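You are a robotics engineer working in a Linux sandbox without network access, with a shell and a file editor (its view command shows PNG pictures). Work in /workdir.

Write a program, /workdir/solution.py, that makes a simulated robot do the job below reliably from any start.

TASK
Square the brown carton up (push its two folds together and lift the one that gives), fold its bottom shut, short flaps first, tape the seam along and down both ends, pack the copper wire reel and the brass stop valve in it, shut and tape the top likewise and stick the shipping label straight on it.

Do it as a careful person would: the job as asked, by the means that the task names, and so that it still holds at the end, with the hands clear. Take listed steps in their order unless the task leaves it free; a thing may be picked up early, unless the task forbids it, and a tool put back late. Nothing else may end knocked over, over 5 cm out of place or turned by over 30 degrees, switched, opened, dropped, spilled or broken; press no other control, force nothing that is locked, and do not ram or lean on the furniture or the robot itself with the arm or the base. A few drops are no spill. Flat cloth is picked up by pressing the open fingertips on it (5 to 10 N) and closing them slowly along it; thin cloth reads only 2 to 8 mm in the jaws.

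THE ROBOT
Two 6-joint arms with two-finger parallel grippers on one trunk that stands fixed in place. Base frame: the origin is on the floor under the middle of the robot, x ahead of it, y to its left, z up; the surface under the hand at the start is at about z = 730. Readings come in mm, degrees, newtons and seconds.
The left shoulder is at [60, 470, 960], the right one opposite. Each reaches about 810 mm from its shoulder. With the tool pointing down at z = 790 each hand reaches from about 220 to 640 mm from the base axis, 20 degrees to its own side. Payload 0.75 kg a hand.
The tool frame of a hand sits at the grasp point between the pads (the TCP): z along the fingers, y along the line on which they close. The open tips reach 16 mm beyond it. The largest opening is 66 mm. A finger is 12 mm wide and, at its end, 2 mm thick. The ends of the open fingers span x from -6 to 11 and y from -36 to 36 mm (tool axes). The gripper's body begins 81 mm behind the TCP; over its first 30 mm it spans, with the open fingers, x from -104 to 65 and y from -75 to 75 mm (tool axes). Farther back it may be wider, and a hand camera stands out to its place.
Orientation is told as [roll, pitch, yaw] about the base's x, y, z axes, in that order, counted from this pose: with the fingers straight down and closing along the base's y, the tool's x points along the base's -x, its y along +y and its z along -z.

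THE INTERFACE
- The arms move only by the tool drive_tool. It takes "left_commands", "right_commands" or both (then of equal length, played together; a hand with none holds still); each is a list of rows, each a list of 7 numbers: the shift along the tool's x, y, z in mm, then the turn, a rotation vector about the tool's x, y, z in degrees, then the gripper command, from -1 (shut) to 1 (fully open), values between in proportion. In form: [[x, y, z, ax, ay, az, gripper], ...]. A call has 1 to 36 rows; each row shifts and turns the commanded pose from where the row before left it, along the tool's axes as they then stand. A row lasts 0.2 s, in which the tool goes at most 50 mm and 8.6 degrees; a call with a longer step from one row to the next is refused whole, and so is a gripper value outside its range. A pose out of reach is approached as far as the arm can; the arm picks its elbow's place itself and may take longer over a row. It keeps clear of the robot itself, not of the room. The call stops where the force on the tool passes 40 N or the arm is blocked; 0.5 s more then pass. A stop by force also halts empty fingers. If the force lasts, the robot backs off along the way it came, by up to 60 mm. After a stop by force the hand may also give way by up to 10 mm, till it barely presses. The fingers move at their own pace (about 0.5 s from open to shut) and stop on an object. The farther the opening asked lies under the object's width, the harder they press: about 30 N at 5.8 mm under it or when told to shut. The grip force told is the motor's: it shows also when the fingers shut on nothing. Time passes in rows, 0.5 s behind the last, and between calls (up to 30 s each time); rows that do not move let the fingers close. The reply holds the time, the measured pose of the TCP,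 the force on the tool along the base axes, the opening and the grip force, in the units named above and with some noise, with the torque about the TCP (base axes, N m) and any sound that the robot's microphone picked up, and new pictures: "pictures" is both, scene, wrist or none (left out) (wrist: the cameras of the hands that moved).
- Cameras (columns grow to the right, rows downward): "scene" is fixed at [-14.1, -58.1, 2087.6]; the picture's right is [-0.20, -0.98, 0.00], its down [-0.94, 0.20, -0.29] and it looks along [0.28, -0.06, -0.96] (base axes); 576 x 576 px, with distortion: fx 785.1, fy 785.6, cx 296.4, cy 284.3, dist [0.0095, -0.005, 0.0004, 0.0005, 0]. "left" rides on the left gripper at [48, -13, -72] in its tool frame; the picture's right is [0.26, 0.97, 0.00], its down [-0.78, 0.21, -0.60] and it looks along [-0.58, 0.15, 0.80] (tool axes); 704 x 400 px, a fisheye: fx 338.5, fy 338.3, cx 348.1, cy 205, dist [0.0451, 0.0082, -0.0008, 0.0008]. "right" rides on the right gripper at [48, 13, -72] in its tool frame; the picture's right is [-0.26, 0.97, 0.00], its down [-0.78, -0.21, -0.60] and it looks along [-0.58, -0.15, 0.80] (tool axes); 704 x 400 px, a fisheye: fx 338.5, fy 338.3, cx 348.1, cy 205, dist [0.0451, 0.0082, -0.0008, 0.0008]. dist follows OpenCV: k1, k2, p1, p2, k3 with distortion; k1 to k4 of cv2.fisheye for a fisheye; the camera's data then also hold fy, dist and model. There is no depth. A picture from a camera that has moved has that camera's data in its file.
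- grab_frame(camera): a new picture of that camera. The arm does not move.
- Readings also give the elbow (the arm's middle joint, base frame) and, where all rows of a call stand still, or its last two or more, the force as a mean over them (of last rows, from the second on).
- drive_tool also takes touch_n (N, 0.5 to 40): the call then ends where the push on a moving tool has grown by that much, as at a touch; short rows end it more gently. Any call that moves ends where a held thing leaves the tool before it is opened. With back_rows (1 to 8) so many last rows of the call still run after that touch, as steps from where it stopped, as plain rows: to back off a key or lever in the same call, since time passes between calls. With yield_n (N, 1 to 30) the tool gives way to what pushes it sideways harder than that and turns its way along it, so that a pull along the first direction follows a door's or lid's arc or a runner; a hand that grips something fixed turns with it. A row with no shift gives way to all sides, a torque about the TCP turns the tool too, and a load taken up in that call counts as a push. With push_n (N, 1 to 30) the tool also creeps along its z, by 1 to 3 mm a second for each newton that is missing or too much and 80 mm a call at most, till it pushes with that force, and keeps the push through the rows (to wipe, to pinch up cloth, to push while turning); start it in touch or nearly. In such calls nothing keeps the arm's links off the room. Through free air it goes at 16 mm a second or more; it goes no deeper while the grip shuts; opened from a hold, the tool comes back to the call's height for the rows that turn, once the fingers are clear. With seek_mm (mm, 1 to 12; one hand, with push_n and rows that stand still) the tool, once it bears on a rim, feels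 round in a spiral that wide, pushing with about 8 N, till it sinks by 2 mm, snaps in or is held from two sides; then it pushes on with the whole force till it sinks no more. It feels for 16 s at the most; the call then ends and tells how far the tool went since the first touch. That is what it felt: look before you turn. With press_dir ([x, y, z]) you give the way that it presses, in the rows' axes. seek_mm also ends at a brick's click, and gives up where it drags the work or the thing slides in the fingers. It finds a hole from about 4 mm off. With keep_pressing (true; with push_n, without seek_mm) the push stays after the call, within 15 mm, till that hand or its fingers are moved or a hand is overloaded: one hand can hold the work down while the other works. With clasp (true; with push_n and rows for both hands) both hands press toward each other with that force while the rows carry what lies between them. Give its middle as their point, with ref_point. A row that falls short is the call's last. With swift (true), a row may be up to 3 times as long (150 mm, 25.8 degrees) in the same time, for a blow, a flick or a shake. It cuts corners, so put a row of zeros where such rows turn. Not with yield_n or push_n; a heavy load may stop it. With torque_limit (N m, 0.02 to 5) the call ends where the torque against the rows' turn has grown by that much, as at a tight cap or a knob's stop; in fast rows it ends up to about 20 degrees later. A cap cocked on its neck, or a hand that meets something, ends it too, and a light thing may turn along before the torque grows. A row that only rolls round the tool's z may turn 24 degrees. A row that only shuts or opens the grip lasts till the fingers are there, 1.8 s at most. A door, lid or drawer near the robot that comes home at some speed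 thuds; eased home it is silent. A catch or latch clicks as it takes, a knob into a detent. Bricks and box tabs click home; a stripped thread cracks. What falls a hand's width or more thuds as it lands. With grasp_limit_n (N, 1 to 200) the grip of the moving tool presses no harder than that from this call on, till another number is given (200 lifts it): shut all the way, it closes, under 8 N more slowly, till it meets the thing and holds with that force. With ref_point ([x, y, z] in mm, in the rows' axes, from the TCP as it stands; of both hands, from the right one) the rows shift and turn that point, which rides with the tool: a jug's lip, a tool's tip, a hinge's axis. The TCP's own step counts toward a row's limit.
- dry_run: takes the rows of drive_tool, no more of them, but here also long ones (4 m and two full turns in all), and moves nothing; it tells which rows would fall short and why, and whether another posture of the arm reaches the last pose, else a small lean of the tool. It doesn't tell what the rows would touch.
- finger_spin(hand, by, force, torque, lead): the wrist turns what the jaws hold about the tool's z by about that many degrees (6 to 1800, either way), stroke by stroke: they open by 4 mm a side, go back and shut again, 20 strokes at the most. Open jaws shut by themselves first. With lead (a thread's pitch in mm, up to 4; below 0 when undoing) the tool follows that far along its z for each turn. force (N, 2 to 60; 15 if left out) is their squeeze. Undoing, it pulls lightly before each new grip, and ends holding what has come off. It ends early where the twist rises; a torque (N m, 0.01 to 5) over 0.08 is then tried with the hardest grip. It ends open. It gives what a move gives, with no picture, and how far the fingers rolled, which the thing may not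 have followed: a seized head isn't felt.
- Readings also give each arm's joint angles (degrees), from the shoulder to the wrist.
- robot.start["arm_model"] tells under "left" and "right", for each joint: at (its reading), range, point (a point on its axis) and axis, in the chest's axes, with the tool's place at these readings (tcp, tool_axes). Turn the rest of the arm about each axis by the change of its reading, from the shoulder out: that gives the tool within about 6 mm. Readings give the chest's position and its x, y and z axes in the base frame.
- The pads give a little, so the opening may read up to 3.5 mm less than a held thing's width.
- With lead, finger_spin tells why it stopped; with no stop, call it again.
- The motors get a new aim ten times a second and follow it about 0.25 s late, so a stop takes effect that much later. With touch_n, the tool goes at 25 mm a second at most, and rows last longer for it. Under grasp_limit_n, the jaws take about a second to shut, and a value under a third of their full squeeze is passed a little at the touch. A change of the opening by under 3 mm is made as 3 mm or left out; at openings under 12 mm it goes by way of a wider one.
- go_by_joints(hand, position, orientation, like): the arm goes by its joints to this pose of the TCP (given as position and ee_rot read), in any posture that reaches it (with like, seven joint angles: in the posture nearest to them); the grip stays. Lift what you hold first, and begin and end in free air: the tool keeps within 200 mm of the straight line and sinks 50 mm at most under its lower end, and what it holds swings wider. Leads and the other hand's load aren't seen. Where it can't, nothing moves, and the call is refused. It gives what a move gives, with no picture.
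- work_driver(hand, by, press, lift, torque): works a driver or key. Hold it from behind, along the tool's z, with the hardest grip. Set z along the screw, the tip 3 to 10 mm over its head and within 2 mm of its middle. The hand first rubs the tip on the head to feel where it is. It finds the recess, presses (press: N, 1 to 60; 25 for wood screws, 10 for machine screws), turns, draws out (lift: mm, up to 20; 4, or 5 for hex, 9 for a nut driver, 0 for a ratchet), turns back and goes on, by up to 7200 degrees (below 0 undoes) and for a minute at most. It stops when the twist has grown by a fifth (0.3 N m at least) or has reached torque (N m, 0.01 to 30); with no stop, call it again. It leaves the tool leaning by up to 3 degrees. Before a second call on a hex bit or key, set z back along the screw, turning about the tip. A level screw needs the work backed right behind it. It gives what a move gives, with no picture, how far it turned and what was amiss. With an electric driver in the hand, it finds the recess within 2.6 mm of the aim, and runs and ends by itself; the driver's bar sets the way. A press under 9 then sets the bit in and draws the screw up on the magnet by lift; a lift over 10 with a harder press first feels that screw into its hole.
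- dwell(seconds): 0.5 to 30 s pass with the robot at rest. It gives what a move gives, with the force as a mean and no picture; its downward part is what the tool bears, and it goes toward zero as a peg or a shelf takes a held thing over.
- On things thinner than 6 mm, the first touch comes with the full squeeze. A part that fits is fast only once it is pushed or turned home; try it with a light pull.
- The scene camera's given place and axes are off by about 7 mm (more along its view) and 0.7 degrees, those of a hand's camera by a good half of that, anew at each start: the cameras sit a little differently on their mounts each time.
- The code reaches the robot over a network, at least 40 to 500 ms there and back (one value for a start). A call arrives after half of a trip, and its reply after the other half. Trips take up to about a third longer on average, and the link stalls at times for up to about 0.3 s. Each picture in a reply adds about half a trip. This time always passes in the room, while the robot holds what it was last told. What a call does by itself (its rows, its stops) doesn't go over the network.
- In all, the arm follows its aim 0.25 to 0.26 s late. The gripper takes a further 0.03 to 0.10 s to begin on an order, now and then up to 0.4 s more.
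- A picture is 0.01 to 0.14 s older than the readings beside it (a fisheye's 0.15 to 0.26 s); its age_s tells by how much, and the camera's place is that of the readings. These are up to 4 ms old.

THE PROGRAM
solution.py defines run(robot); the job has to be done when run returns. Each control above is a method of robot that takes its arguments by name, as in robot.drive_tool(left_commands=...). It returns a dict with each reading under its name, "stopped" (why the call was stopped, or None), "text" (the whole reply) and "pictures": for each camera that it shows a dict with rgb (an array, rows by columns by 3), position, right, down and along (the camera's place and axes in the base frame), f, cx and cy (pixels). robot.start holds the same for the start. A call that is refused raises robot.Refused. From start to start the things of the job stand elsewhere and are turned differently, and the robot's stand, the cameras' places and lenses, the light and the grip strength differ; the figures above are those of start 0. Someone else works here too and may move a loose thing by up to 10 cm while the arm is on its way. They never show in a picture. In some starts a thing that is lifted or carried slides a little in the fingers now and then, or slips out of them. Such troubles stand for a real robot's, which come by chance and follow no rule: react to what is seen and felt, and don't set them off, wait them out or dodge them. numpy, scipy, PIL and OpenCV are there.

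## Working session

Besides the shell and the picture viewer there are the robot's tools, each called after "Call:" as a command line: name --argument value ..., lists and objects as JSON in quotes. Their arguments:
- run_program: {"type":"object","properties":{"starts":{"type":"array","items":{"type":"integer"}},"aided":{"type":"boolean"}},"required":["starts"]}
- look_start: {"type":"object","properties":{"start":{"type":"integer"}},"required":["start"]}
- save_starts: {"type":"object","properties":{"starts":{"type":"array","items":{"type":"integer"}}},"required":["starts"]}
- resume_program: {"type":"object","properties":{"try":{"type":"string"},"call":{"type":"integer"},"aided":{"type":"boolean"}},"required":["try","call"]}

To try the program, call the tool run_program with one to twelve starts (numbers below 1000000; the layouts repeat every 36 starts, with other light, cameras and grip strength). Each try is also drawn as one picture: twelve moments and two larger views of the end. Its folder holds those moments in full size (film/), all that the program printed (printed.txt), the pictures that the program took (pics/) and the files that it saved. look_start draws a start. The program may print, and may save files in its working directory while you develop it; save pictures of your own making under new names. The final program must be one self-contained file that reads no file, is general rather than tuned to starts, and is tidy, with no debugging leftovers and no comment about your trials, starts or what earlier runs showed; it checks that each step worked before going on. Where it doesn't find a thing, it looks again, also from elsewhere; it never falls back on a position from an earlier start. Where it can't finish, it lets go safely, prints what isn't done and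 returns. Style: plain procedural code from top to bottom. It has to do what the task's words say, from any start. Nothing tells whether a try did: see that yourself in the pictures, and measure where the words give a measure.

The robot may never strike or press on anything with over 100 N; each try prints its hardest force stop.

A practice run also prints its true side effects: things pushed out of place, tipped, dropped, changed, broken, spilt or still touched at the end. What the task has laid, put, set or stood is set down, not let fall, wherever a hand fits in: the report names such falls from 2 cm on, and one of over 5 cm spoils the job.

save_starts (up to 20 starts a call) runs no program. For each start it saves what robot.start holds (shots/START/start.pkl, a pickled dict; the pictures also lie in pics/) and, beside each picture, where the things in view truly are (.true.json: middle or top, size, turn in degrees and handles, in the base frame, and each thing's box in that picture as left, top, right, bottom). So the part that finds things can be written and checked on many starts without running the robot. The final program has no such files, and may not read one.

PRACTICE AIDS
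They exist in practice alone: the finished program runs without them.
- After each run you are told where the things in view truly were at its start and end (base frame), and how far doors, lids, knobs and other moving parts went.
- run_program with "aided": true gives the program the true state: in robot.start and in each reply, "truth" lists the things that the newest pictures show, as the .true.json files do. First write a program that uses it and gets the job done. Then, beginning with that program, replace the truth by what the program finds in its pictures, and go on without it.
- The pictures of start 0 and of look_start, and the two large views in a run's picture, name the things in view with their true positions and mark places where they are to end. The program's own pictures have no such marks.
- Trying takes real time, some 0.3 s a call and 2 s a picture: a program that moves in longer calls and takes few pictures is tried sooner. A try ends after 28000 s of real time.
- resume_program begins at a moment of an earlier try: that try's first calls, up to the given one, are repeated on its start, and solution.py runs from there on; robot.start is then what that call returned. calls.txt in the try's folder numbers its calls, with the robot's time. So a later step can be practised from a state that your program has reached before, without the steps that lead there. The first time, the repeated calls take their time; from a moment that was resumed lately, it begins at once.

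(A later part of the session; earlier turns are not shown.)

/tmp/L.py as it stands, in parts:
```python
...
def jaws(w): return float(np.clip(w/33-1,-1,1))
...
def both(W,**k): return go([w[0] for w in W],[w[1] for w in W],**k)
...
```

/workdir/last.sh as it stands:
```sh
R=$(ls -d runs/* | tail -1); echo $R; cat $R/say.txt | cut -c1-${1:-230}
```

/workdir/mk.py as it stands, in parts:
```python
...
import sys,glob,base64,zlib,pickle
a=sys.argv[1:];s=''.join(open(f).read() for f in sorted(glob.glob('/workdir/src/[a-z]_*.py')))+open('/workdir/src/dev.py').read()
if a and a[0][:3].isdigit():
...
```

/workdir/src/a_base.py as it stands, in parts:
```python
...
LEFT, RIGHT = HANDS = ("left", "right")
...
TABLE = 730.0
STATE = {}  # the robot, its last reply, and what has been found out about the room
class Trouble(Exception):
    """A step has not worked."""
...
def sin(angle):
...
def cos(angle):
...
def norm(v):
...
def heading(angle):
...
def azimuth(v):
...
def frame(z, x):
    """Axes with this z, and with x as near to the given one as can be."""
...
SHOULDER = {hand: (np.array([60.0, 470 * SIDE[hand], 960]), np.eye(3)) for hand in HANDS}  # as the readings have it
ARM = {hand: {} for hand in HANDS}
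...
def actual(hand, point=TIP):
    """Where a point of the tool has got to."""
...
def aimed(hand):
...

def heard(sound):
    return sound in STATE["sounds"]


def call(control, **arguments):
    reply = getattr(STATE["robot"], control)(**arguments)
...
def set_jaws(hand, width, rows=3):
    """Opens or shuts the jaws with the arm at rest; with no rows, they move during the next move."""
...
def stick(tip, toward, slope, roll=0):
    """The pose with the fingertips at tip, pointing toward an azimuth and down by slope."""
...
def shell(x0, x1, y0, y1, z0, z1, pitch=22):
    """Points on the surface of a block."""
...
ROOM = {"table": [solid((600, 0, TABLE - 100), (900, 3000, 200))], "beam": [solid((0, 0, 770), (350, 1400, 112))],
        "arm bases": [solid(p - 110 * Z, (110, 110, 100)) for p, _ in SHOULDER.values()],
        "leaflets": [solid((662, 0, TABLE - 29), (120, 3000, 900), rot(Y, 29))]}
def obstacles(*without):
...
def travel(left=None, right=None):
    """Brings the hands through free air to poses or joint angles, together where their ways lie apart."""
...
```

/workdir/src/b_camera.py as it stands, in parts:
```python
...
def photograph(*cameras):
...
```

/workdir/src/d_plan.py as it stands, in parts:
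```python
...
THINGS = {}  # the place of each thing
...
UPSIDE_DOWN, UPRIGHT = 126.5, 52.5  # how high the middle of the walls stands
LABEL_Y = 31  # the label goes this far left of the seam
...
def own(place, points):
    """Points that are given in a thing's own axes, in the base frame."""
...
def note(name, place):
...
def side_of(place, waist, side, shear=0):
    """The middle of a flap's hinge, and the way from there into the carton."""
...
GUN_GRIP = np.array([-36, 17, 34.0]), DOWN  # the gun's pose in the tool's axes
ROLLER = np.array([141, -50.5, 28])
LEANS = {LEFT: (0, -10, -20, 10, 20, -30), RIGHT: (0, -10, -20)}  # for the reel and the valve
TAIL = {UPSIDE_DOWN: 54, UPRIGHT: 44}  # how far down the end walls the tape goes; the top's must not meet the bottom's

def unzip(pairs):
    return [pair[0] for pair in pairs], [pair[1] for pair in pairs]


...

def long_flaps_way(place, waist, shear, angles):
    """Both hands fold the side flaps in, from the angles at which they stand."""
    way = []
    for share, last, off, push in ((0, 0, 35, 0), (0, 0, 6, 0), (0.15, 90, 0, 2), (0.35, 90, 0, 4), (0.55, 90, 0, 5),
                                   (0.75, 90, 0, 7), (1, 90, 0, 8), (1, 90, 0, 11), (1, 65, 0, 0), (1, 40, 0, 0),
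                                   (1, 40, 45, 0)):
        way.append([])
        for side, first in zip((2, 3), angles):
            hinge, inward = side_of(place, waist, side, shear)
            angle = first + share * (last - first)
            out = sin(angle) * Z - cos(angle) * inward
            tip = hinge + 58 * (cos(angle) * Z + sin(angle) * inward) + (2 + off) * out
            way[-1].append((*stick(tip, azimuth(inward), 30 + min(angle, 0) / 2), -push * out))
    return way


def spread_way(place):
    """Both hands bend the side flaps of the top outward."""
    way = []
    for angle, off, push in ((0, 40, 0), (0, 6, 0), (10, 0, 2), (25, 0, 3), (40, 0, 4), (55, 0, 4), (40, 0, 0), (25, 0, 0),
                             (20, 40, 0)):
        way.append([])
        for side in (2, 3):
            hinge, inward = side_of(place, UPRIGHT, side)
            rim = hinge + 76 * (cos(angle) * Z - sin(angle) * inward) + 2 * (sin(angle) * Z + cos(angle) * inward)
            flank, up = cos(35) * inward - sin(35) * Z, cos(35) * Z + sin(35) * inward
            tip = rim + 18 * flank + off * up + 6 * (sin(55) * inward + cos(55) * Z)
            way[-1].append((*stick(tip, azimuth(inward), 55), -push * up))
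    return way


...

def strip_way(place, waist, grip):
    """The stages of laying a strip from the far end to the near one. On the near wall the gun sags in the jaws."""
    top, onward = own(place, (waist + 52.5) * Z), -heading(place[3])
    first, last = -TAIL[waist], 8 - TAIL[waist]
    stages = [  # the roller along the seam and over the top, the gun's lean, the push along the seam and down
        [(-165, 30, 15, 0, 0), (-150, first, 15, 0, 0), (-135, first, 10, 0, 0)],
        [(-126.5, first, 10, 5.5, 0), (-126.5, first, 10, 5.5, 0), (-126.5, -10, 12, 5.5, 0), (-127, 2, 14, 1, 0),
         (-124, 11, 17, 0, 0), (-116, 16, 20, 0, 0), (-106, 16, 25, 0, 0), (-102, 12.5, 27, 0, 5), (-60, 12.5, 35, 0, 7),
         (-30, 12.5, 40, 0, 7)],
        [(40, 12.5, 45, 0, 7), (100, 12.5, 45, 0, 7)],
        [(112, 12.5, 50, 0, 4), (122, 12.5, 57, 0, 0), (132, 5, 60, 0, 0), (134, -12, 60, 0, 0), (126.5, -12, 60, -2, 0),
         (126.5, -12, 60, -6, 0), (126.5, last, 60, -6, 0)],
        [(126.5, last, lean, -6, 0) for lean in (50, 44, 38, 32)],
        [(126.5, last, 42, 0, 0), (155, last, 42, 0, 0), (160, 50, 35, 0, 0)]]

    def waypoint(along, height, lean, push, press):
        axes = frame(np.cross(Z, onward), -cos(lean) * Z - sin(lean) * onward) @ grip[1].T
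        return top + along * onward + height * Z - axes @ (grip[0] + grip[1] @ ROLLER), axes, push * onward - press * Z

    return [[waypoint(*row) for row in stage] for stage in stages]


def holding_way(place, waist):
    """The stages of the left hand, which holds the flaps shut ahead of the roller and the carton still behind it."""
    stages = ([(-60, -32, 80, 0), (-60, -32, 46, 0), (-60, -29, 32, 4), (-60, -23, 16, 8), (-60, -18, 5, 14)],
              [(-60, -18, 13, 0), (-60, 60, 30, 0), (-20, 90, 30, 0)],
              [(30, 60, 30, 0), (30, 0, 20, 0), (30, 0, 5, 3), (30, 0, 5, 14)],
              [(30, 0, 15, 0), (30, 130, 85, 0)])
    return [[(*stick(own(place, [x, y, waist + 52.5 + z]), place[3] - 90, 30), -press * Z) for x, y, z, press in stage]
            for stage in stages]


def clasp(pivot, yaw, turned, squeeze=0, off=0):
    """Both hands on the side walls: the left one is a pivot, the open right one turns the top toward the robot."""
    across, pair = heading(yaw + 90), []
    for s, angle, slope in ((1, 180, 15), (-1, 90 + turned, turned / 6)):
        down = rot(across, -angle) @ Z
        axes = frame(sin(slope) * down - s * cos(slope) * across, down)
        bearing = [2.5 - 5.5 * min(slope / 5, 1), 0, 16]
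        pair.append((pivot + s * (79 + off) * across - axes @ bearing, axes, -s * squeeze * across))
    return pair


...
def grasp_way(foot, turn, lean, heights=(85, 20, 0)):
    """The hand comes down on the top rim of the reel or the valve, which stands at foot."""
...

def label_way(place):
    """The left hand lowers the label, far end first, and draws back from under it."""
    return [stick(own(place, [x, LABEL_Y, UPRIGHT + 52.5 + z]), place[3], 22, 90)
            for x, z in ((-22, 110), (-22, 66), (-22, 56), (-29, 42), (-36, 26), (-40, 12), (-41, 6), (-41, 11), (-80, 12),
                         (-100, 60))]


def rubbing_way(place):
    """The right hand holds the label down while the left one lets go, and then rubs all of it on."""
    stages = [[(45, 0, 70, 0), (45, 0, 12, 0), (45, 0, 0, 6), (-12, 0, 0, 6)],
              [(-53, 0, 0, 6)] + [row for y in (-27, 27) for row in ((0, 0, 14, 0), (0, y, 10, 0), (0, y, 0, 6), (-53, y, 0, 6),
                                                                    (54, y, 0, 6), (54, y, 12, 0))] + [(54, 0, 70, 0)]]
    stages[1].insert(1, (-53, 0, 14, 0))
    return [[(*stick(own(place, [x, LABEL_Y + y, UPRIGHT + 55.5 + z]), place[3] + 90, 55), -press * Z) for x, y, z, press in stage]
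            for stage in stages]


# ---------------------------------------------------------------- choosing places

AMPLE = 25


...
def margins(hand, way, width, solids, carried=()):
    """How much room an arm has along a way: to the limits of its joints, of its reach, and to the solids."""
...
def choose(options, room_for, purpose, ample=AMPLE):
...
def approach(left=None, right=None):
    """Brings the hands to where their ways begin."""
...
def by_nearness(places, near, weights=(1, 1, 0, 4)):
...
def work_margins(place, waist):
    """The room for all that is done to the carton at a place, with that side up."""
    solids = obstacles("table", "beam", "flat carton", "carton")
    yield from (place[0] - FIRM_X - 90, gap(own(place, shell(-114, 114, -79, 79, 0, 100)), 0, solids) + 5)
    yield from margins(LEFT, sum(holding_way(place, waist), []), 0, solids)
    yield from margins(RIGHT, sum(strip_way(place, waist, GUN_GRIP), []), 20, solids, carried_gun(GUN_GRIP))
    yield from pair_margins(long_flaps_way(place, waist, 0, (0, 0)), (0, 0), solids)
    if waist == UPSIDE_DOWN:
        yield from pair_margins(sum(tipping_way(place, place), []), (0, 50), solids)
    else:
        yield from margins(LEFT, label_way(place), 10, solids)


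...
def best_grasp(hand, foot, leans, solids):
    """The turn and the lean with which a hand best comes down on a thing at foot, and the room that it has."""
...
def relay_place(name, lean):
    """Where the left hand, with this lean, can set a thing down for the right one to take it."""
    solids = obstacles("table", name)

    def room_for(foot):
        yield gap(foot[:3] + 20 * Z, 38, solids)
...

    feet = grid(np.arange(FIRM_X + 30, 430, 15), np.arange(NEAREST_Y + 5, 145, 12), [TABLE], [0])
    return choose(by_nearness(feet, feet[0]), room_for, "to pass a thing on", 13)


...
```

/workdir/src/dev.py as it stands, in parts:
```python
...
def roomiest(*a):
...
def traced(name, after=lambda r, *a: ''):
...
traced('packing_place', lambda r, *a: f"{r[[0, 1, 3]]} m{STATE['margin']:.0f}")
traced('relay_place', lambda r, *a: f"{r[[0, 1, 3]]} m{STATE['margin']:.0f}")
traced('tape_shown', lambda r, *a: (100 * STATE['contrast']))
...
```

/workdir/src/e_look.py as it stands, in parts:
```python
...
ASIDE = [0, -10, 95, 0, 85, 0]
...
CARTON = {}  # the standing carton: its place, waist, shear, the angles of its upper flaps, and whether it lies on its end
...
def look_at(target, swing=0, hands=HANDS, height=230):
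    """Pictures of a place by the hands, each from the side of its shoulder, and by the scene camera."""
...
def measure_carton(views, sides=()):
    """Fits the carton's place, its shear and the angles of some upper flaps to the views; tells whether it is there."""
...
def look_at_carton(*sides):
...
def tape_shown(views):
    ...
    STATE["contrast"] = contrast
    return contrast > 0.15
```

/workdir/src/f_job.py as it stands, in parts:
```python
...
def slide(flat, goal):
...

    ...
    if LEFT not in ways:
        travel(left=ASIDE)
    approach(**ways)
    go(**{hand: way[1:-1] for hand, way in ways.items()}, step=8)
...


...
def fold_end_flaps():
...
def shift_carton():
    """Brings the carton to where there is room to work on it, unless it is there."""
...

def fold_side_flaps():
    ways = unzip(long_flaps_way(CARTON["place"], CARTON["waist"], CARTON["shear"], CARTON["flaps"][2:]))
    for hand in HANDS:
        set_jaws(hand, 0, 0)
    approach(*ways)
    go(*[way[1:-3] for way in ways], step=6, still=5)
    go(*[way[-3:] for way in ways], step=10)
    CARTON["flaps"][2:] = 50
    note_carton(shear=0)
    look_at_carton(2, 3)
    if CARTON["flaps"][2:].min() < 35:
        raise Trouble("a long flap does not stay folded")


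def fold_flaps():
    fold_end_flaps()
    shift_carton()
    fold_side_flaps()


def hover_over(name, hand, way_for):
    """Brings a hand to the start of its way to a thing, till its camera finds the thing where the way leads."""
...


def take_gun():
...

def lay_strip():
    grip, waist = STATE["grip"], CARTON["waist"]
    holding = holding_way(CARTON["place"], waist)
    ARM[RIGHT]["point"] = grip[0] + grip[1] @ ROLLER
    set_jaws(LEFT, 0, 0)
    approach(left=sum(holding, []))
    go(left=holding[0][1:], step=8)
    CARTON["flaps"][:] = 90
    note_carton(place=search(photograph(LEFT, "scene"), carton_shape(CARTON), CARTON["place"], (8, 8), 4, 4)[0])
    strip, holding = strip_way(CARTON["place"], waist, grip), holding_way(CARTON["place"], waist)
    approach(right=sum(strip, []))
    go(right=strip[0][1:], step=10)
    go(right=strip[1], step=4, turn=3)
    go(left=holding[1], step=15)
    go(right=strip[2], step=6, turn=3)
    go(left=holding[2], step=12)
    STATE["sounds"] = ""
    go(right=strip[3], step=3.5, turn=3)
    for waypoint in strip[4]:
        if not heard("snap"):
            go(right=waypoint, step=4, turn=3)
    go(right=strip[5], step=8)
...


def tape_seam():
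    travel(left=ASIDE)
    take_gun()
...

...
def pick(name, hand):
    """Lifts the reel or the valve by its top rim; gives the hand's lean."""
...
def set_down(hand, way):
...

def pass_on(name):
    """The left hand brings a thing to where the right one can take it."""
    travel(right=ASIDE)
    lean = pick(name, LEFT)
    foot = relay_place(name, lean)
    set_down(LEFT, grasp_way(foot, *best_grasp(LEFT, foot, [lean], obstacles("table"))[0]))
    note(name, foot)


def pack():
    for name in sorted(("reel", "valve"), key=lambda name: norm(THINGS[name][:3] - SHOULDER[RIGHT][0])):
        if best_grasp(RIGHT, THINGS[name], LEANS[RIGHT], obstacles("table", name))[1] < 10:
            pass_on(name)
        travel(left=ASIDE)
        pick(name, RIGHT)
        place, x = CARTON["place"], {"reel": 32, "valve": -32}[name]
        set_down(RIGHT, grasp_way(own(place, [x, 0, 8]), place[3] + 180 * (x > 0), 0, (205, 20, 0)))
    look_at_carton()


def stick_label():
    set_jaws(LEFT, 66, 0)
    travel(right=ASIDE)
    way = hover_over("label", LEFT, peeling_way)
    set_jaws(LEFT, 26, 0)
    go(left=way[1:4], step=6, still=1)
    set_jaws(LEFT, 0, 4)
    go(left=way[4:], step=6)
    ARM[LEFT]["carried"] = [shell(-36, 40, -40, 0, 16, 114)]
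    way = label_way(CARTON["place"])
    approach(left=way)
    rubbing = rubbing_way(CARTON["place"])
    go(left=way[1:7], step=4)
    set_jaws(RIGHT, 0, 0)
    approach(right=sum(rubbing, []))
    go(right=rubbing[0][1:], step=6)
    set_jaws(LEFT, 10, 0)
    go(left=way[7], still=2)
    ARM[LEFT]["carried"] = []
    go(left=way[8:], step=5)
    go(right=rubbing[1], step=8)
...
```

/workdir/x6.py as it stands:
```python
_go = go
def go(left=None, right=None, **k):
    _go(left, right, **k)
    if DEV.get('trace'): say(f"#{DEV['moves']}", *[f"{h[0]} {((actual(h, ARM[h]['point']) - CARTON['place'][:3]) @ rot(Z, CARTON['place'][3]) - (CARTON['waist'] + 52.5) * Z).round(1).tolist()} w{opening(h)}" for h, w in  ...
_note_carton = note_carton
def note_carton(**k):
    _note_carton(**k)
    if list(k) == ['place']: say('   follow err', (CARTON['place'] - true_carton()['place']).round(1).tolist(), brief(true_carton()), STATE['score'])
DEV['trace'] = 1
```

```bash
cd /workdir
python3 - <<'E'
s=open('/workdir/src/d_plan.py').read()
a=s.index('def long_flaps_way');b=s.index('def spread_way')
s=s[:a]+'''def long_flaps_way(place, waist, shear, angles):
    """Both hands fold the side flaps in, from the angles at which they stand; in the last row they let go."""
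    way = []
    for share, off, push in ((0, 35, 0), (0, 6, 0), (0.15, 0, 2), (0.35, 0, 4), (0.55, 0, 5), (0.75, 0, 7), (1, 0, 8), (1, 0, 11),
                             (1, 70, 0)):
        way.append([])
        for side, first, x in zip((2, 3), angles, (-60, -46)):
            hinge, inward = side_of(place, waist, side, shear)
            angle = first + share * (90 - first)
            out = sin(angle) * Z - cos(angle) * inward
            tip = hinge + x * heading(place[3]) + 58 * (cos(angle) * Z + sin(angle) * inward) + (2 + off) * out
            way[-1].append((*stick(tip, azimuth(inward), 30 + min(angle, 0) / 2), -push * out))
    return way


'''+s[b:]
s=s.replace('''    stages = ([(-60, -32, 80, 0), (-60, -32, 46, 0), (-60, -29, 32, 4), (-60, -23, 16, 8), (-60, -18, 5, 14)],
              [(-60, -18, 13, 0), (-60, 60, 30, 0), (-20, 90, 30, 0)],''','''    stages = ([(-60, 12, 11, 5), (-60, -11, 11, 5), (-60, -11, 5, 14)],
              [(-60, -11, 13, 0), (-60, 60, 30, 0), (-20, 90, 30, 0)],''')
open('/workdir/src/d_plan.py','w').write(s)
s=open('/workdir/src/f_job.py').read()
a=s.index('def fold_side_flaps');b=s.index('def hover_over')
s=s[:a]+'''def fold_side_flaps():
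    """Both hands shut the long flaps; then the left one reaches over the seam and holds them both."""
    place, waist = CARTON["place"], CARTON["waist"]
    ways = unzip(long_flaps_way(place, waist, CARTON["shear"], CARTON["flaps"][2:]))
    for hand in HANDS:
        set_jaws(hand, 0, 0)
    approach(*ways)
    go(*[way[1:-1] for way in ways], step=6, still=3)
    if max(actual(hand)[2] for hand in HANDS) > TABLE + waist + 66:
        raise Trouble("a long flap does not shut")
    go(left=holding_way(place, waist)[0], step=6)
    go(right=ways[1][-1], step=12)
    note_carton(shear=0, flaps=np.full(4, 90.0))


def fold_flaps():
    fold_end_flaps()
    shift_carton()


'''+s[b:]
s=s.replace('''    holding = holding_way(CARTON["place"], waist)
    ARM[RIGHT]["point"] = grip[0] + grip[1] @ ROLLER
    set_jaws(LEFT, 0, 0)
    approach(left=sum(holding, []))
    go(left=holding[0][1:], step=8)
    CARTON["flaps"][:] = 90
''','''    ARM[RIGHT]["point"] = grip[0] + grip[1] @ ROLLER
''').replace('''    travel(left=ASIDE)
    take_gun()''','''    fold_side_flaps()
    take_gun()''')
open('/workdir/src/f_job.py','w').write(s)
E
python3 mk.py 064 8 x6.py
```

```text
resume runs/064_start1 call 217
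```

Call:
resume_program --try "runs/064_start1" --call 217 --aided true

```text
start 1: the program ran to its end; ended at 755 s after 61 calls; force stops 0; side effects: none; picture: runs/069_start1/film.png
truly, at the start (base frame, mm): brown carton middle [470.0, 20.0, 732.0], turned -90.0 degrees; copper wire reel middle [317.0, 237.0, 749.0], turned 128.0 degrees; brown carton inside top [425.0, 20.0, 808.0], turned -90.0 degrees; brass stop valve middle [433.0, 316.0, 750.0], turned -51.0 degrees; shipping label middle [565.0, 255.0, 805.0], turned -90.0 degrees; brown carton front bottom flap middle [381.0, 20.0, 732.0], turned to 0.0 degrees (shut 90.0, open 0.0); brown carton left bottom flap middle [385.0, 55.0, 738.0], turned to 0.0 degrees (shut 90.0, open 0.0); brown carton back bottom flap middle [381.0, -130.0, 741.0], turned to 0.0 degrees (shut 90.0, open 0.0); brown carton left wall middle [470.0, 55.0, 738.0], turned to 2.0 degrees (shut 90.0, open 0.0); brown carton back wall middle [470.0, -130.0, 741.0], turned to 178.0 degrees (shut 90.0, open 0.0); terminal block middle [407.0, 433.0, 748.0], turned -90.0 degrees; terminal cover middle [531.0, 436.0, 751.0], turned -90.0 degrees; brown carton left top flap middle [555.0, 55.0, 738.0], turned to 0.0 degrees (shut 90.0, open 0.0); brown carton front top flap middle [559.0, 20.0, 732.0], turned to 0.0 degrees (shut 90.0, open 0.0); shaft cap middle [469.0, 475.0, 746.0], turned -90.0 degrees; label feeder middle [591.0, 255.0, 767.0], turned -90.0 degrees
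truly, at the end (base frame, mm): brown carton middle [394.0, -51.0, 782.0], turned 1.0 degrees; shipping label middle [565.0, 255.0, 805.0], turned -90.0 degrees; brown carton left top flap middle [321.0, -130.0, 820.0], turned to 103.9 degrees (shut 90.0, open 0.0); brown carton left wall middle [284.0, -131.0, 782.0], turned to 89.9 degrees (shut 90.0, open 0.0); brown carton back top flap middle [397.0, -167.0, 832.0], turned to 91.1 degrees (shut 90.0, open 0.0); brown carton front top flap middle [395.0, -89.0, 832.0], turned to 91.3 degrees (shut 90.0, open 0.0); brown carton back wall middle [398.0, -205.0, 782.0], turned to 90.0 degrees (shut 90.0, open 0.0); brown carton right top flap middle [471.0, -126.0, 820.0], turned to 104.5 degrees (shut 90.0, open 0.0); brown carton right wall middle [508.0, -125.0, 782.0], turned to 90.0 degrees (shut 90.0, open 0.0); red tape gun middle [497.0, -352.0, 759.0], turned 5.0 degrees; backing plate middle [395.0, -581.0, 749.0], turned -90.0 degrees; label feeder middle [591.0, 255.0, 767.0], turned -90.0 degrees
truly, parts that move: brown carton front bottom flap turns from 90 (shut) to 0 (open) degrees: 0 at the start, 0 to 90.3 on the way, 90 at the end; brown carton left bottom flap turns from 90 (shut) to 0 (open) degrees: 0 at the start, 0 to 90.1 on the way, 89.7 at the end; brown carton back bottom flap turns from 90 (shut) to 0 (open) degrees: 0 at the start, 0 to 90.3 on the way, 90 at the end; brown carton left wall turns from 90 (shut) to 0 (open) degrees: 2 at the start, 2 to 90 on the way, 89.9 at the end; brown carton back wall turns from 90 (shut) to 0 (open) degrees: 178 at the start, 90 to 178 on the way, 90 at the end; brown carton left top flap turns from 90 (shut) to 0 (open) degrees: 0 at the start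, 0 to 143 on the way, 103.9 at the end; brown carton front top flap turns from 90 (shut) to 0 (open) degrees: 0 at the start, -49.5 to 91.5 on the way, 91.3 at the end; brown carton right bottom flap turns from 90 (shut) to 0 (open) degrees: 90 at the start, 89.7 to 90 on the way, 89.7 at the end
```

```bash
cd /workdir && ./last.sh
```

```text
runs/069_start1
== 8 call 217 t558.4
#219 r [-101.3, -4.9, -33.3] w65.7
#223 r [-83.0, -1.2, 109.2] w66.0
   seen True [399.5, -120.5] yaw 0.2 sh 0 fl [  0.  85. -25. -28.] sc 0.46 err [0.0, -1.0, 0.2] true sh 0 [  0.  84. -25. -28.] z52
#229 r [92.7, -4.3, -39.1] w66.0
   #230 t607.6 stopped in row 3 (right hand): the held thing left the tool; the commanded pose is now the measured one  
#235 r [83.7, 0.3, 106.8] w66.0
   seen True [394.3, -122.6] yaw -0.6 sh 0 fl [ 89.  85. -25. -28.] sc 0.51 err [-0.2, -1.1, -0.6] true sh -0 [ 88.  84. -25. -28.] z52
== 9 call 239 t623.4
#241 l [-57.7, 16.7, 5.2] w0.0 r [-42.3, -18.1, 4.5] w0.0
#242 l [-59.4, -8.8, 2.8] w0.0
#243 r [-45.8, -18.6, 70.0] w0.0
   spot gun [ 496. -354.    5.] err [1.2, 0.8, 0.2] sc 0.69
#247 r [68.1, -252.2, -87.0] w43.0
#249 r [101.0, -279.4, 10.4] w21.7
#250 r [126.6, -298.1, 167.7] w21.7
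   take_gun #250 w 0.0 21.7
   follow err [-5.2, -0.1, 0.0, -0.2] [396.0, -126.5] yaw 1.0 sh -0 fl [108. 109.  91.  92.] z52 0.3112851129162103
#254 r [135.8, 3.3, -39.4] w21.7
   #255 t680.2  rip, rip 
   #256 t686.8  rip, rip, rip, rip 
#256 r [30.0, -2.7, 8.9] w21.7
#257 l [-18.6, 89.8, 33.8] w0.0
   #258 t695.7  rip, rip, rip, rip 
#258 r [-101.0, -2.1, 8.6] w21.7
#259 l [30.9, -0.6, 4.2] w0.0
   #260 t707.7  rip 
   #261 t709.4  rip 
#261 r [-116.5, -1.7, -32.8] w21.9
#262 r [-112.4, -0.7, -30.5] w22.2
   #263 t713.3  snap 
#263 r [-111.4, -0.8, -29.4] w22.3
#264 r [-158.8, 1.7, 49.8] w22.3
#265 l [30.4, 129.5, 85.0] w0.0
   lay_strip #265 w 0.0 22.3
#267 r [256.6, -286.9, -76.0] w21.9
#268 r [247.9, -265.9, -72.5] w21.7
#270 r [68.7, -248.0, 3.8] w42.7
   put_gun_back #270 w 0.0 42.7
   seen True [395.0, -129.0] yaw 1.1 sh 0 fl [90. 90. 90. 90.] sc 0.33 err [-1.0, -1.0, 0.1] true sh 0 [104. 104.  91.  91.] z52
   tape_shown #278 [69. 71. 68. 67. 64. 55. 43. 33. 28. 25. 19. 19. 17. 15. 14. 14. 17. 78. 73. 70. 67. 68. 64.]
ERR Trouble('the tape is not all along the seam and down both ends') [('tape_seam', 1594)]
== err call 278 t754.5
```

```bash
cd /workdir && python3 t13.py 069 err
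```

```text
(no output)
```

View /workdir/v/m.png

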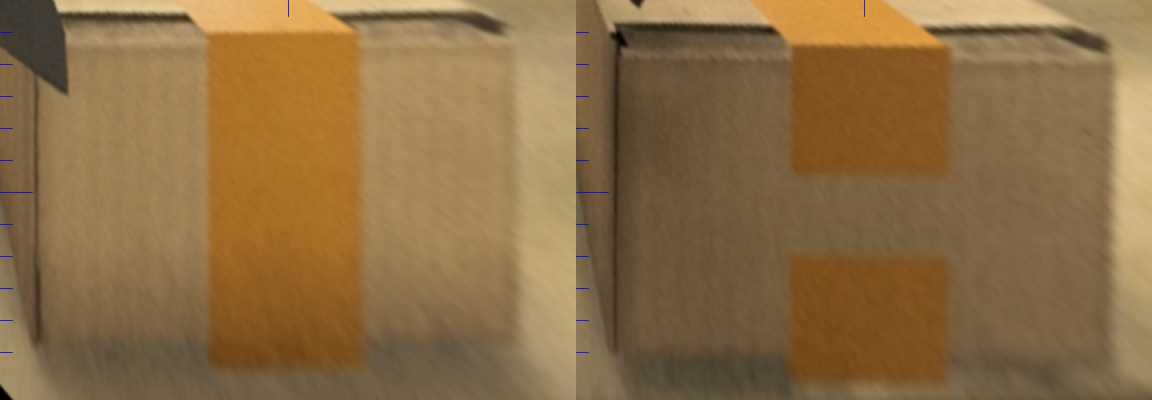

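```bash
cd /workdir && python3 - <<'E'
s=open('/workdir/src/d_plan.py').read()
a=s.index('def strip_way');b=s.index('def clasp')
s=s[:a]+'''def strip_way(place, waist, grip):
    """The stages of laying a strip from the far end to the near one. On the near wall the gun sags in the jaws."""
    top, onward = own(place, (waist + 52.5) * Z), -heading(place[3])
    first, last = -TAIL[waist], 7 - TAIL[waist]
    stages = dict(  # the roller along the seam and over the top, the gun's lean, the push along the seam and down
        coming=[(-165, 30, 15, 0, 0), (-150, first, 15, 0, 0), (-135, first, 10, 0, 0)],
        starting=[(-126.5, first, 10, push, 0) for push in (5, 6, 7, 8, 9)],
        rising=[(-126.5, first + 4, 10, 6, 0), (-126.5, -10, 12, 6, 0), (-127, 2, 14, 1, 0), (-124, 11, 17, 0, 0),
                (-116, 16, 20, 0, 0), (-106, 16, 25, 0, 0)],
        first=[(-102, 12.5, 27, 0, 5), (-60, 12.5, 35, 0, 6), (-30, 12.5, 40, 0, 6)],
        second=[(40, 12.5, 45, 0, 7), (100, 12.5, 45, 0, 7)],
        falling=[(112, 12.5, 50, 0, 4), (122, 12.5, 57, 0, 0), (132, 5, 60, 0, 0), (134, -12, 60, 0, 0), (126.5, -12, 60, -2, 0),
                 (126.5, -12, 60, -5.5, 0), (126.5, last, 60, -5.5, 0)],
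        cutting=[(126.5, last, lean, -5.5, 0) for lean in (50, 44, 38, 32)],
        leaving=[(126.5, last, 42, 0, 0), (155, last, 42, 0, 0), (160, 50, 35, 0, 0)])

    def waypoint(along, height, lean, push, press):
        axes = frame(np.cross(Z, onward), -cos(lean) * Z - sin(lean) * onward) @ grip[1].T
        return top + along * onward + height * Z - axes @ (grip[0] + grip[1] @ ROLLER), axes, push * onward - press * Z

    return {name: [waypoint(*row) for row in stage] for name, stage in stages.items()}


def holding_way(place, waist):
    """The stages of the left hand, which holds the flaps shut ahead of the roller and the carton still behind it."""
    stages = dict(ahead=[(-60, 12, 11, 5), (-60, -11, 11, 5), (-60, -11, 5, 9)], firm=[(-60, -11, 5, 13)], light=[(-60, -11, 5, 6)],
                  yielding=[(-60, -11, 13, 0), (-60, 60, 30, 0), (-20, 90, 30, 0)],
                  behind=[(30, 60, 30, 0), (30, 0, 20, 0), (30, 0, 5, 3), (30, 0, 5, 13)], leaving=[(30, 0, 15, 0), (30, 130, 85, 0)])
    return {name: [(*stick(own(place, [x, y, waist + 52.5 + z]), place[3] - 90, 30), -press * Z) for x, y, z, press in stage]
            for name, stage in stages.items()}


'''+s[b:]
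s=s.replace('sum(holding_way(place, waist), [])','sum(holding_way(place, waist).values(), [])').replace('sum(strip_way(place, waist, GUN_GRIP), [])','sum(strip_way(place, waist, GUN_GRIP).values(), [])')
open('/workdir/src/d_plan.py','w').write(s)
s=open('/workdir/src/f_job.py').read()
s=s.replace('''holding_way(place, waist)[0], step=6)''','''holding_way(place, waist)["ahead"], step=6)''').replace('''    note_carton(shear=0, flaps=np.full(4, 90.0))
''','''    note_carton(shear=0, flaps=np.full(4, 90.0))
    if not measure_carton(look_at(own(place, (waist + 50) * Z), hands=[RIGHT]) + photograph(LEFT)):
        raise Trouble("the carton is not shut")
''')
a=s.index('def lay_strip');b=s.index('def tape_seam')
s=s[:a]+'''def lay_strip():
    grip = STATE["grip"]
    strip, holding = strip_way(CARTON["place"], CARTON["waist"], grip), holding_way(CARTON["place"], CARTON["waist"])
    ARM[RIGHT]["point"] = grip[0] + grip[1] @ ROLLER
    approach(right=sum(strip.values(), []))
    go(left=(*aimed(LEFT), holding["firm"][0][2]))
    go(right=strip["coming"][1:], step=10)
    go_till_heard("rip", strip["starting"])
    go(right=strip["rising"], step=4, turn=3)
    go(left=(*aimed(LEFT), holding["light"][0][2]))
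    go(right=strip["first"], step=4, turn=3)
    go(left=holding["yielding"], step=15)
    go(right=strip["second"], step=6, turn=3)
    go(left=holding["behind"], step=12)
    go(right=strip["falling"], step=3.5, turn=3)
    go_till_heard("snap", strip["cutting"])
    go(right=strip["leaving"], step=8)
    go(left=holding["leaving"], step=20)


'''+s[b:]
s=s.replace('def lay_strip','''def go_till_heard(sound, way):
    STATE["sounds"] = ""
    for waypoint in way:
        if sound not in STATE["sounds"]:
            go(right=waypoint, step=4, turn=3, still=1)


def lay_strip''').replace('''(*aimed(LEFT), holding["firm"][0][2])''','''(*aimed(LEFT), -13 * Z)''').replace('''(*aimed(LEFT), holding["light"][0][2])''','''(*aimed(LEFT), -6 * Z)''')
open('/workdir/src/f_job.py','w').write(s)
s=open('/workdir/src/d_plan.py').read().replace(' firm=[(-60, -11, 5, 13)], light=[(-60, -11, 5, 6)],','');open('/workdir/src/d_plan.py','w').write(s)
s=open('/workdir/src/e_look.py').read().replace('contrast > 0.15','contrast > 0.07');open('/workdir/src/e_look.py','w').write(s)
s=open('/workdir/src/a_base.py').read().replace('''def heard(sound):
    return sound in STATE["sounds"]


''','');open('/workdir/src/a_base.py','w').write(s)
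E
python3 mk.py 069 9 x6.py
```

```text
resume runs/069_start1 call 239
```

Call:
resume_program --try "runs/069_start1" --call 239 --aided true

```text
start 1: the program ran to its end; ended at 835 s after 66 calls; force stops 0; side effects: none; picture: runs/070_start1/film.png
truly, at the start (base frame, mm): brown carton middle [470.0, 20.0, 732.0], turned -90.0 degrees; copper wire reel middle [317.0, 237.0, 749.0], turned 128.0 degrees; brown carton inside top [425.0, 20.0, 808.0], turned -90.0 degrees; brass stop valve middle [433.0, 316.0, 750.0], turned -51.0 degrees; shipping label middle [565.0, 255.0, 805.0], turned -90.0 degrees; brown carton front bottom flap middle [381.0, 20.0, 732.0], turned to 0.0 degrees (shut 90.0, open 0.0); brown carton left bottom flap middle [385.0, 55.0, 738.0], turned to 0.0 degrees (shut 90.0, open 0.0); brown carton back bottom flap middle [381.0, -130.0, 741.0], turned to 0.0 degrees (shut 90.0, open 0.0); brown carton left wall middle [470.0, 55.0, 738.0], turned to 2.0 degrees (shut 90.0, open 0.0); brown carton back wall middle [470.0, -130.0, 741.0], turned to 178.0 degrees (shut 90.0, open 0.0); terminal block middle [407.0, 433.0, 748.0], turned -90.0 degrees; terminal cover middle [531.0, 436.0, 751.0], turned -90.0 degrees; brown carton left top flap middle [555.0, 55.0, 738.0], turned to 0.0 degrees (shut 90.0, open 0.0); brown carton front top flap middle [559.0, 20.0, 732.0], turned to 0.0 degrees (shut 90.0, open 0.0); shaft cap middle [469.0, 475.0, 746.0], turned -90.0 degrees; label feeder middle [591.0, 255.0, 767.0], turned -90.0 degrees
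truly, at the end (base frame, mm): brown carton middle [476.0, -21.0, 782.0], turned 0.0 degrees; shipping label middle [480.0, -64.0, 835.0], turned -89.0 degrees; brown carton left top flap middle [403.0, -99.0, 829.0], turned to 90.5 degrees (shut 90.0, open 0.0); brown carton front top flap middle [476.0, -60.0, 833.0], turned to 90.4 degrees (shut 90.0, open 0.0); brown carton left wall middle [365.0, -99.0, 782.0], turned to 90.0 degrees (shut 90.0, open 0.0); brown carton back top flap middle [477.0, -137.0, 833.0], turned to 90.2 degrees (shut 90.0, open 0.0); brown carton back wall middle [477.0, -175.0, 782.0], turned to 90.0 degrees (shut 90.0, open 0.0); brown carton right top flap middle [550.0, -98.0, 829.0], turned to 90.7 degrees (shut 90.0, open 0.0); brown carton right wall middle [589.0, -98.0, 782.0], turned to 90.0 degrees (shut 90.0, open 0.0); red tape gun middle [499.0, -350.0, 759.0], turned 5.0 degrees; label feeder middle [591.0, 255.0, 767.0], turned -90.0 degrees
truly, parts that move: brown carton front bottom flap turns from 90 (shut) to 0 (open) degrees: 0 at the start, 0 to 90.2 on the way, 90 at the end; brown carton left bottom flap turns from 90 (shut) to 0 (open) degrees: 0 at the start, 0 to 89.9 on the way, 89.7 at the end; brown carton back bottom flap turns from 90 (shut) to 0 (open) degrees: 0 at the start, 0 to 90.1 on the way, 90 at the end; brown carton left wall turns from 90 (shut) to 0 (open) degrees: 2 at the start, 2 to 90 on the way, 90 at the end; brown carton back wall turns from 90 (shut) to 0 (open) degrees: 178 at the start, 90 to 178 on the way, 90 at the end; brown carton left top flap turns from 90 (shut) to 0 (open) degrees: 0 at the start, 0 to 143 on the way, 90.5 at the end; brown carton front top flap turns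 from 90 (shut) to 0 (open) degrees: 0 at the start, -24.7 to 90.7 on the way, 90.4 at the end; brown carton back top flap turns from 90 (shut) to 0 (open) degrees: -27.5 at the start, -27.5 to 91 on the way, 90.2 at the end
```

```bash
cd /workdir && ./last.sh
```

```text
runs/070_start1
== 9 call 239 t624.0
#241 l [-57.3, 16.9, 5.0] w0.0 r [-42.3, -18.1, 4.6] w0.0
#242 l [-59.3, -8.8, 3.5] w0.0
#243 r [-44.8, -19.0, 69.6] w0.0
   seen True [395.8, -128.1] yaw 1.3 sh 0 fl [90. 90. 90. 90.] sc 0.41 err [-0.2, -1.1, 0.3] true sh -0 [100. 100.  91.  91.] z52
   spot gun [ 496. -354.    5.] err [0.8, 0.8, 0.2] sc 0.68
#251 r [57.5, -248.9, -86.9] w43.0
#253 r [90.6, -276.7, 11.5] w21.7
#254 r [113.5, -295.7, 169.1] w21.7
   take_gun #254 w 0.0 21.7
#256 l [-60.6, -4.3, 3.9] w0.0
#257 r [133.9, 2.3, -39.5] w21.7
   #258 t675.2  rip 
#258 r [120.1, 2.5, -43.5] w21.8
   #259 t681.9  rip, rip 
#259 r [105.4, 1.0, 15.5] w21.7
#260 l [-60.6, -4.4, 4.4] w0.0
   #261 t690.3  rip, rip, rip, rip, rip 
#261 r [32.4, -2.7, 11.0] w21.7
#262 l [-18.4, 90.7, 32.6] w0.0
   #263 t698.8  rip, rip, rip, rip 
#263 r [-99.4, -1.1, 10.2] w21.7
#264 l [31.6, -0.7, 5.2] w0.0
   #265 t710.9  rip 
   #266 t712.7  rip 
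#266 r [-120.3, 1.4, -34.8] w22.0
#267 r [-114.9, -0.2, -31.7] w22.6
   #268 t717.0  snap 
#268 r [-114.4, 0.0, -31.3] w22.6
#269 r [-158.8, 2.3, 51.1] w22.6
#270 l [32.1, 132.0, 83.0] w0.0
   lay_strip #270 w 0.0 22.6
#272 r [250.4, -287.4, -72.7] w21.8
#273 r [240.5, -267.1, -73.8] w21.7
#275 r [61.4, -246.5, 3.8] w42.7
   put_gun_back #275 w 0.0 42.7
   seen True [395.8, -130.1] yaw 1.9 sh 0 fl [90. 90. 90. 90.] sc 0.31 err [-0.7, -0.6, -0.1] true sh -0 [92. 92. 90. 90.] z52
   tape_shown #283 [69. 68. 68. 64. 62. 57. 40. 31. 27. 25. 19. 19. 18. 16. 14. 13. 21. 76. 73. 73. 69. 64. 68.]
== 10 call 283 t756.0
   spot label [564. 254. -90.] err [-1.0, -0.8, -0.0] sc 0.59
#288 l [139.1, 379.2, -34.6] w26.0
#291 l [25.0, 383.1, 88.7] w0.0
#293 l [-37.5, 32.9, 7.7] w0.0
#295 r [0.3, 23.3, 3.8] w0.0
#296 l [-38.9, 32.5, 7.1] w9.8
#297 l [-99.2, 33.4, 56.8] w10.0
#300 r [54.0, 32.4, 72.9] w0.0
   seen True [477.7, -99.2] yaw 0.2 sh 0 fl [90. 90. 90. 90.] sc 0.32 err [1.2, -1.2, 0.2] true sh 0 [91. 90. 90. 90.] z52
== 11 call 305 t834.4
```

View /workdir/runs/070_start1/film.png

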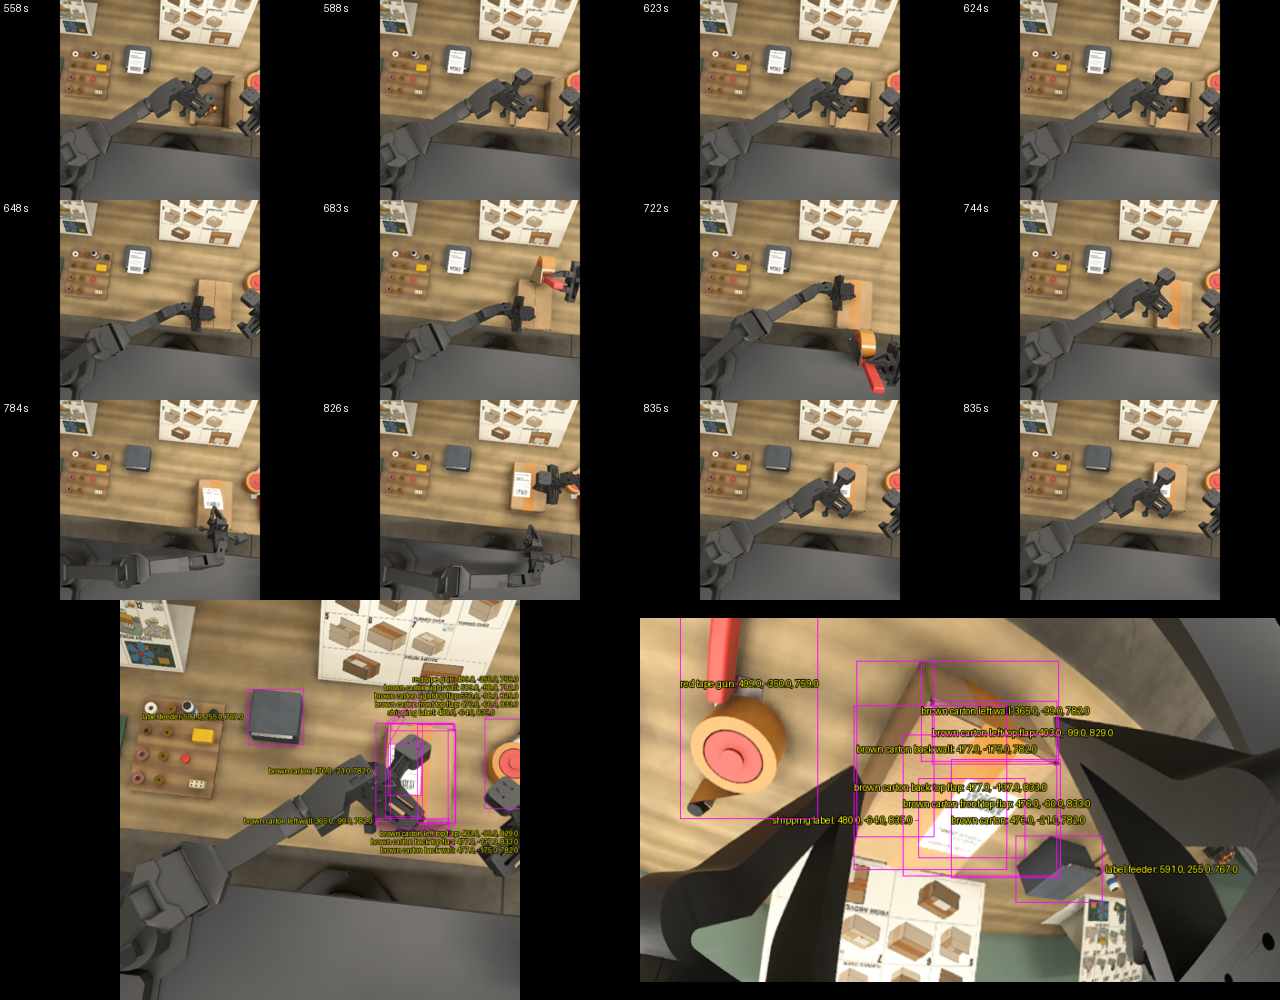

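```bash
cd /workdir
python3 - <<'E'
s=open('/workdir/src/d_plan.py').read()
a=s.index('def label_way');b=s.index('# ---------------------------------------------------------------- choosing')
s=s[:a]+'''def label_way(place):
    """The stages of the left hand, which lays the label, far end first, draws back from under it and holds the carton."""
    stages = dict(laying=[(-22, 110, 0), (-22, 66, 0), (-22, 56, 0), (-29, 42, 0), (-36, 26, 0), (-40, 12, 0), (-41, 6, 0)],
                  opening=[(-41, 12, 0)], holding=[(-85, 12, 0), (-85, 2, 3), (-85, 2, 12)], leaving=[(-85, 12, 0), (-85, 70, 0)])
    return {name: [(*stick(own(place, [x, LABEL_Y, UPRIGHT + 52.5 + z]), place[3], 22, 90), -press * Z) for x, z, press in stage]
            for name, stage in stages.items()}


def rubbing_way(place):
    """The right hand dabs the label down while the left one has its end, and then rubs all of it on."""
    def stroke(y, start, end):
        return [(start, y, 12, 0), (start, y, 0, 5), (end, y, 0, 5), (end, y, 12, 0)]

    stages = dict(dabbing=[(45, 0, 70, 0)] + stroke(0, 45, 45) + stroke(0, 20, 20) + stroke(0, -8, -8)[:2],
                  rubbing=stroke(0, -8, -58)[2:] + stroke(0, -40, 62) + stroke(26, 30, -58) + stroke(26, -30, 62)
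                  + stroke(-26, 30, -58) + stroke(-26, -30, 62) + [(62, 0, 70, 0)])
    return {name: [(*stick(own(place, [x, LABEL_Y + y, UPRIGHT + 55.5 + z]), place[3] + 90, 55), -press * Z)
                   for x, y, z, press in stage] for name, stage in stages.items()}


'''+s[b:]
s=s.replace('margins(LEFT, label_way(place), 10, solids)','margins(LEFT, whole(label_way(place)), 10, solids)')
s=s.replace('sum(holding_way(place, waist).values(), [])','whole(holding_way(place, waist))').replace('sum(strip_way(place, waist, GUN_GRIP).values(), [])','whole(strip_way(place, waist, GUN_GRIP))')
s=s.replace('def unzip(pairs):','''def whole(stages):
    return sum(stages.values(), [])


def unzip(pairs):''')
s=s.replace('''    """Where the left hand, with this lean, can set a thing down for the right one to take it."""''','''    """Where the left hand, with this lean, can set a thing down for the right one to take it; None if nowhere."""''')
s=s.replace('''    return choose(by_nearness(feet, feet[0]), room_for, "to pass a thing on", 13)''','''    return roomiest(by_nearness(feet, feet[0] + [0, 14, 0, 0]), room_for, 13)[0]''')
open('/workdir/src/d_plan.py','w').write(s)

s=open('/workdir/src/f_job.py').read()
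s=s.replace('sum(strip.values(), [])','whole(strip)')
a=s.index('def pass_on');
s=s[:a]+'''def pass_on(name):
    """The left hand brings a thing to where the right one can take it, if there is such a place."""
    grasp = best_grasp(LEFT, THINGS[name], LEANS[LEFT], obstacles("table", name))[0]
    if grasp is None or relay_place(name, grasp[1]) is None:
        return
    travel(right=ASIDE)
    lean = pick(name, LEFT)
    foot = relay_place(name, lean)
    if foot is None:
        raise Trouble(f"there is no room to set the {name} down")
    set_down(LEFT, grasp_way(foot, *best_grasp(LEFT, foot, [lean], obstacles("table"))[0]))
    note(name, foot)


def pack():
    for name in sorted({"reel", "valve"} & set(ROOM), key=lambda name: norm(THINGS[name][:3] - SHOULDER[RIGHT][0])):
        if best_grasp(RIGHT, THINGS[name], LEANS[RIGHT], obstacles("table", name))[1] < 10:
            pass_on(name)
        travel(left=ASIDE)
        pick(name, RIGHT)
        place, x = CARTON["place"], {"reel": 32, "valve": -32}[name]
        set_down(RIGHT, grasp_way(own(place, [x, 0, 8]), place[3] + 180 * (x > 0), 0, (205, 20, 0)))
    look_at_carton()


def stick_label():
    set_jaws(LEFT, 66, 0)
    travel(right=ASIDE)
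    way = hover_over("label", LEFT, peeling_way)
    set_jaws(LEFT, 26, 0)
    go(left=way[1:4], step=6, still=1)
    set_jaws(LEFT, 0, 4)
    go(left=way[4:], step=6)
    ARM[LEFT]["carried"] = [shell(-36, 40, -40, 0, 16, 114)]
    left, right = label_way(CARTON["place"]), rubbing_way(CARTON["place"])
    approach(left=whole(left))
    go(left=left["laying"][1:], step=4)
    ARM[LEFT]["carried"] = []
    set_jaws(RIGHT, 0, 0)
    approach(right=whole(right))
    go(right=right["dabbing"][1:], step=8)
    set_jaws(LEFT, 10, 0)
    go(left=left["opening"], still=2)
    go(left=left["holding"], step=5)
    go(right=right["rubbing"], step=10)
    go(left=left["leaving"])
    look_at_carton()


STEPS = [("find the things", survey), ("make room around the carton", make_room), ("square the carton up", square_up),
         ("fold the bottom's short flaps", fold_flaps), ("shut and tape the bottom", tape_seam), ("turn the carton over", turn_over),
         ("open the top wide", spread_flaps), ("pack the reel and the valve", pack), ("fold the top's short flaps", fold_flaps),
         ("shut and tape the top", tape_seam), ("stick the label on", stick_label)]
'''
open('/workdir/src/f_job.py','w').write(s)
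s=open('/workdir/src/dev.py').read()
s=s.replace('''traced('relay_place', lambda r, *a: f"{r[[0, 1, 3]]} m''','''traced('relay_place', lambda r, *a: f"{r if r is None else r[[0, 1, 3]]} m''')
open('/workdir/src/dev.py','w').write(s)
E
python3 mk.py 070 10 x6.py
```

```text
resume runs/070_start1 call 283
```

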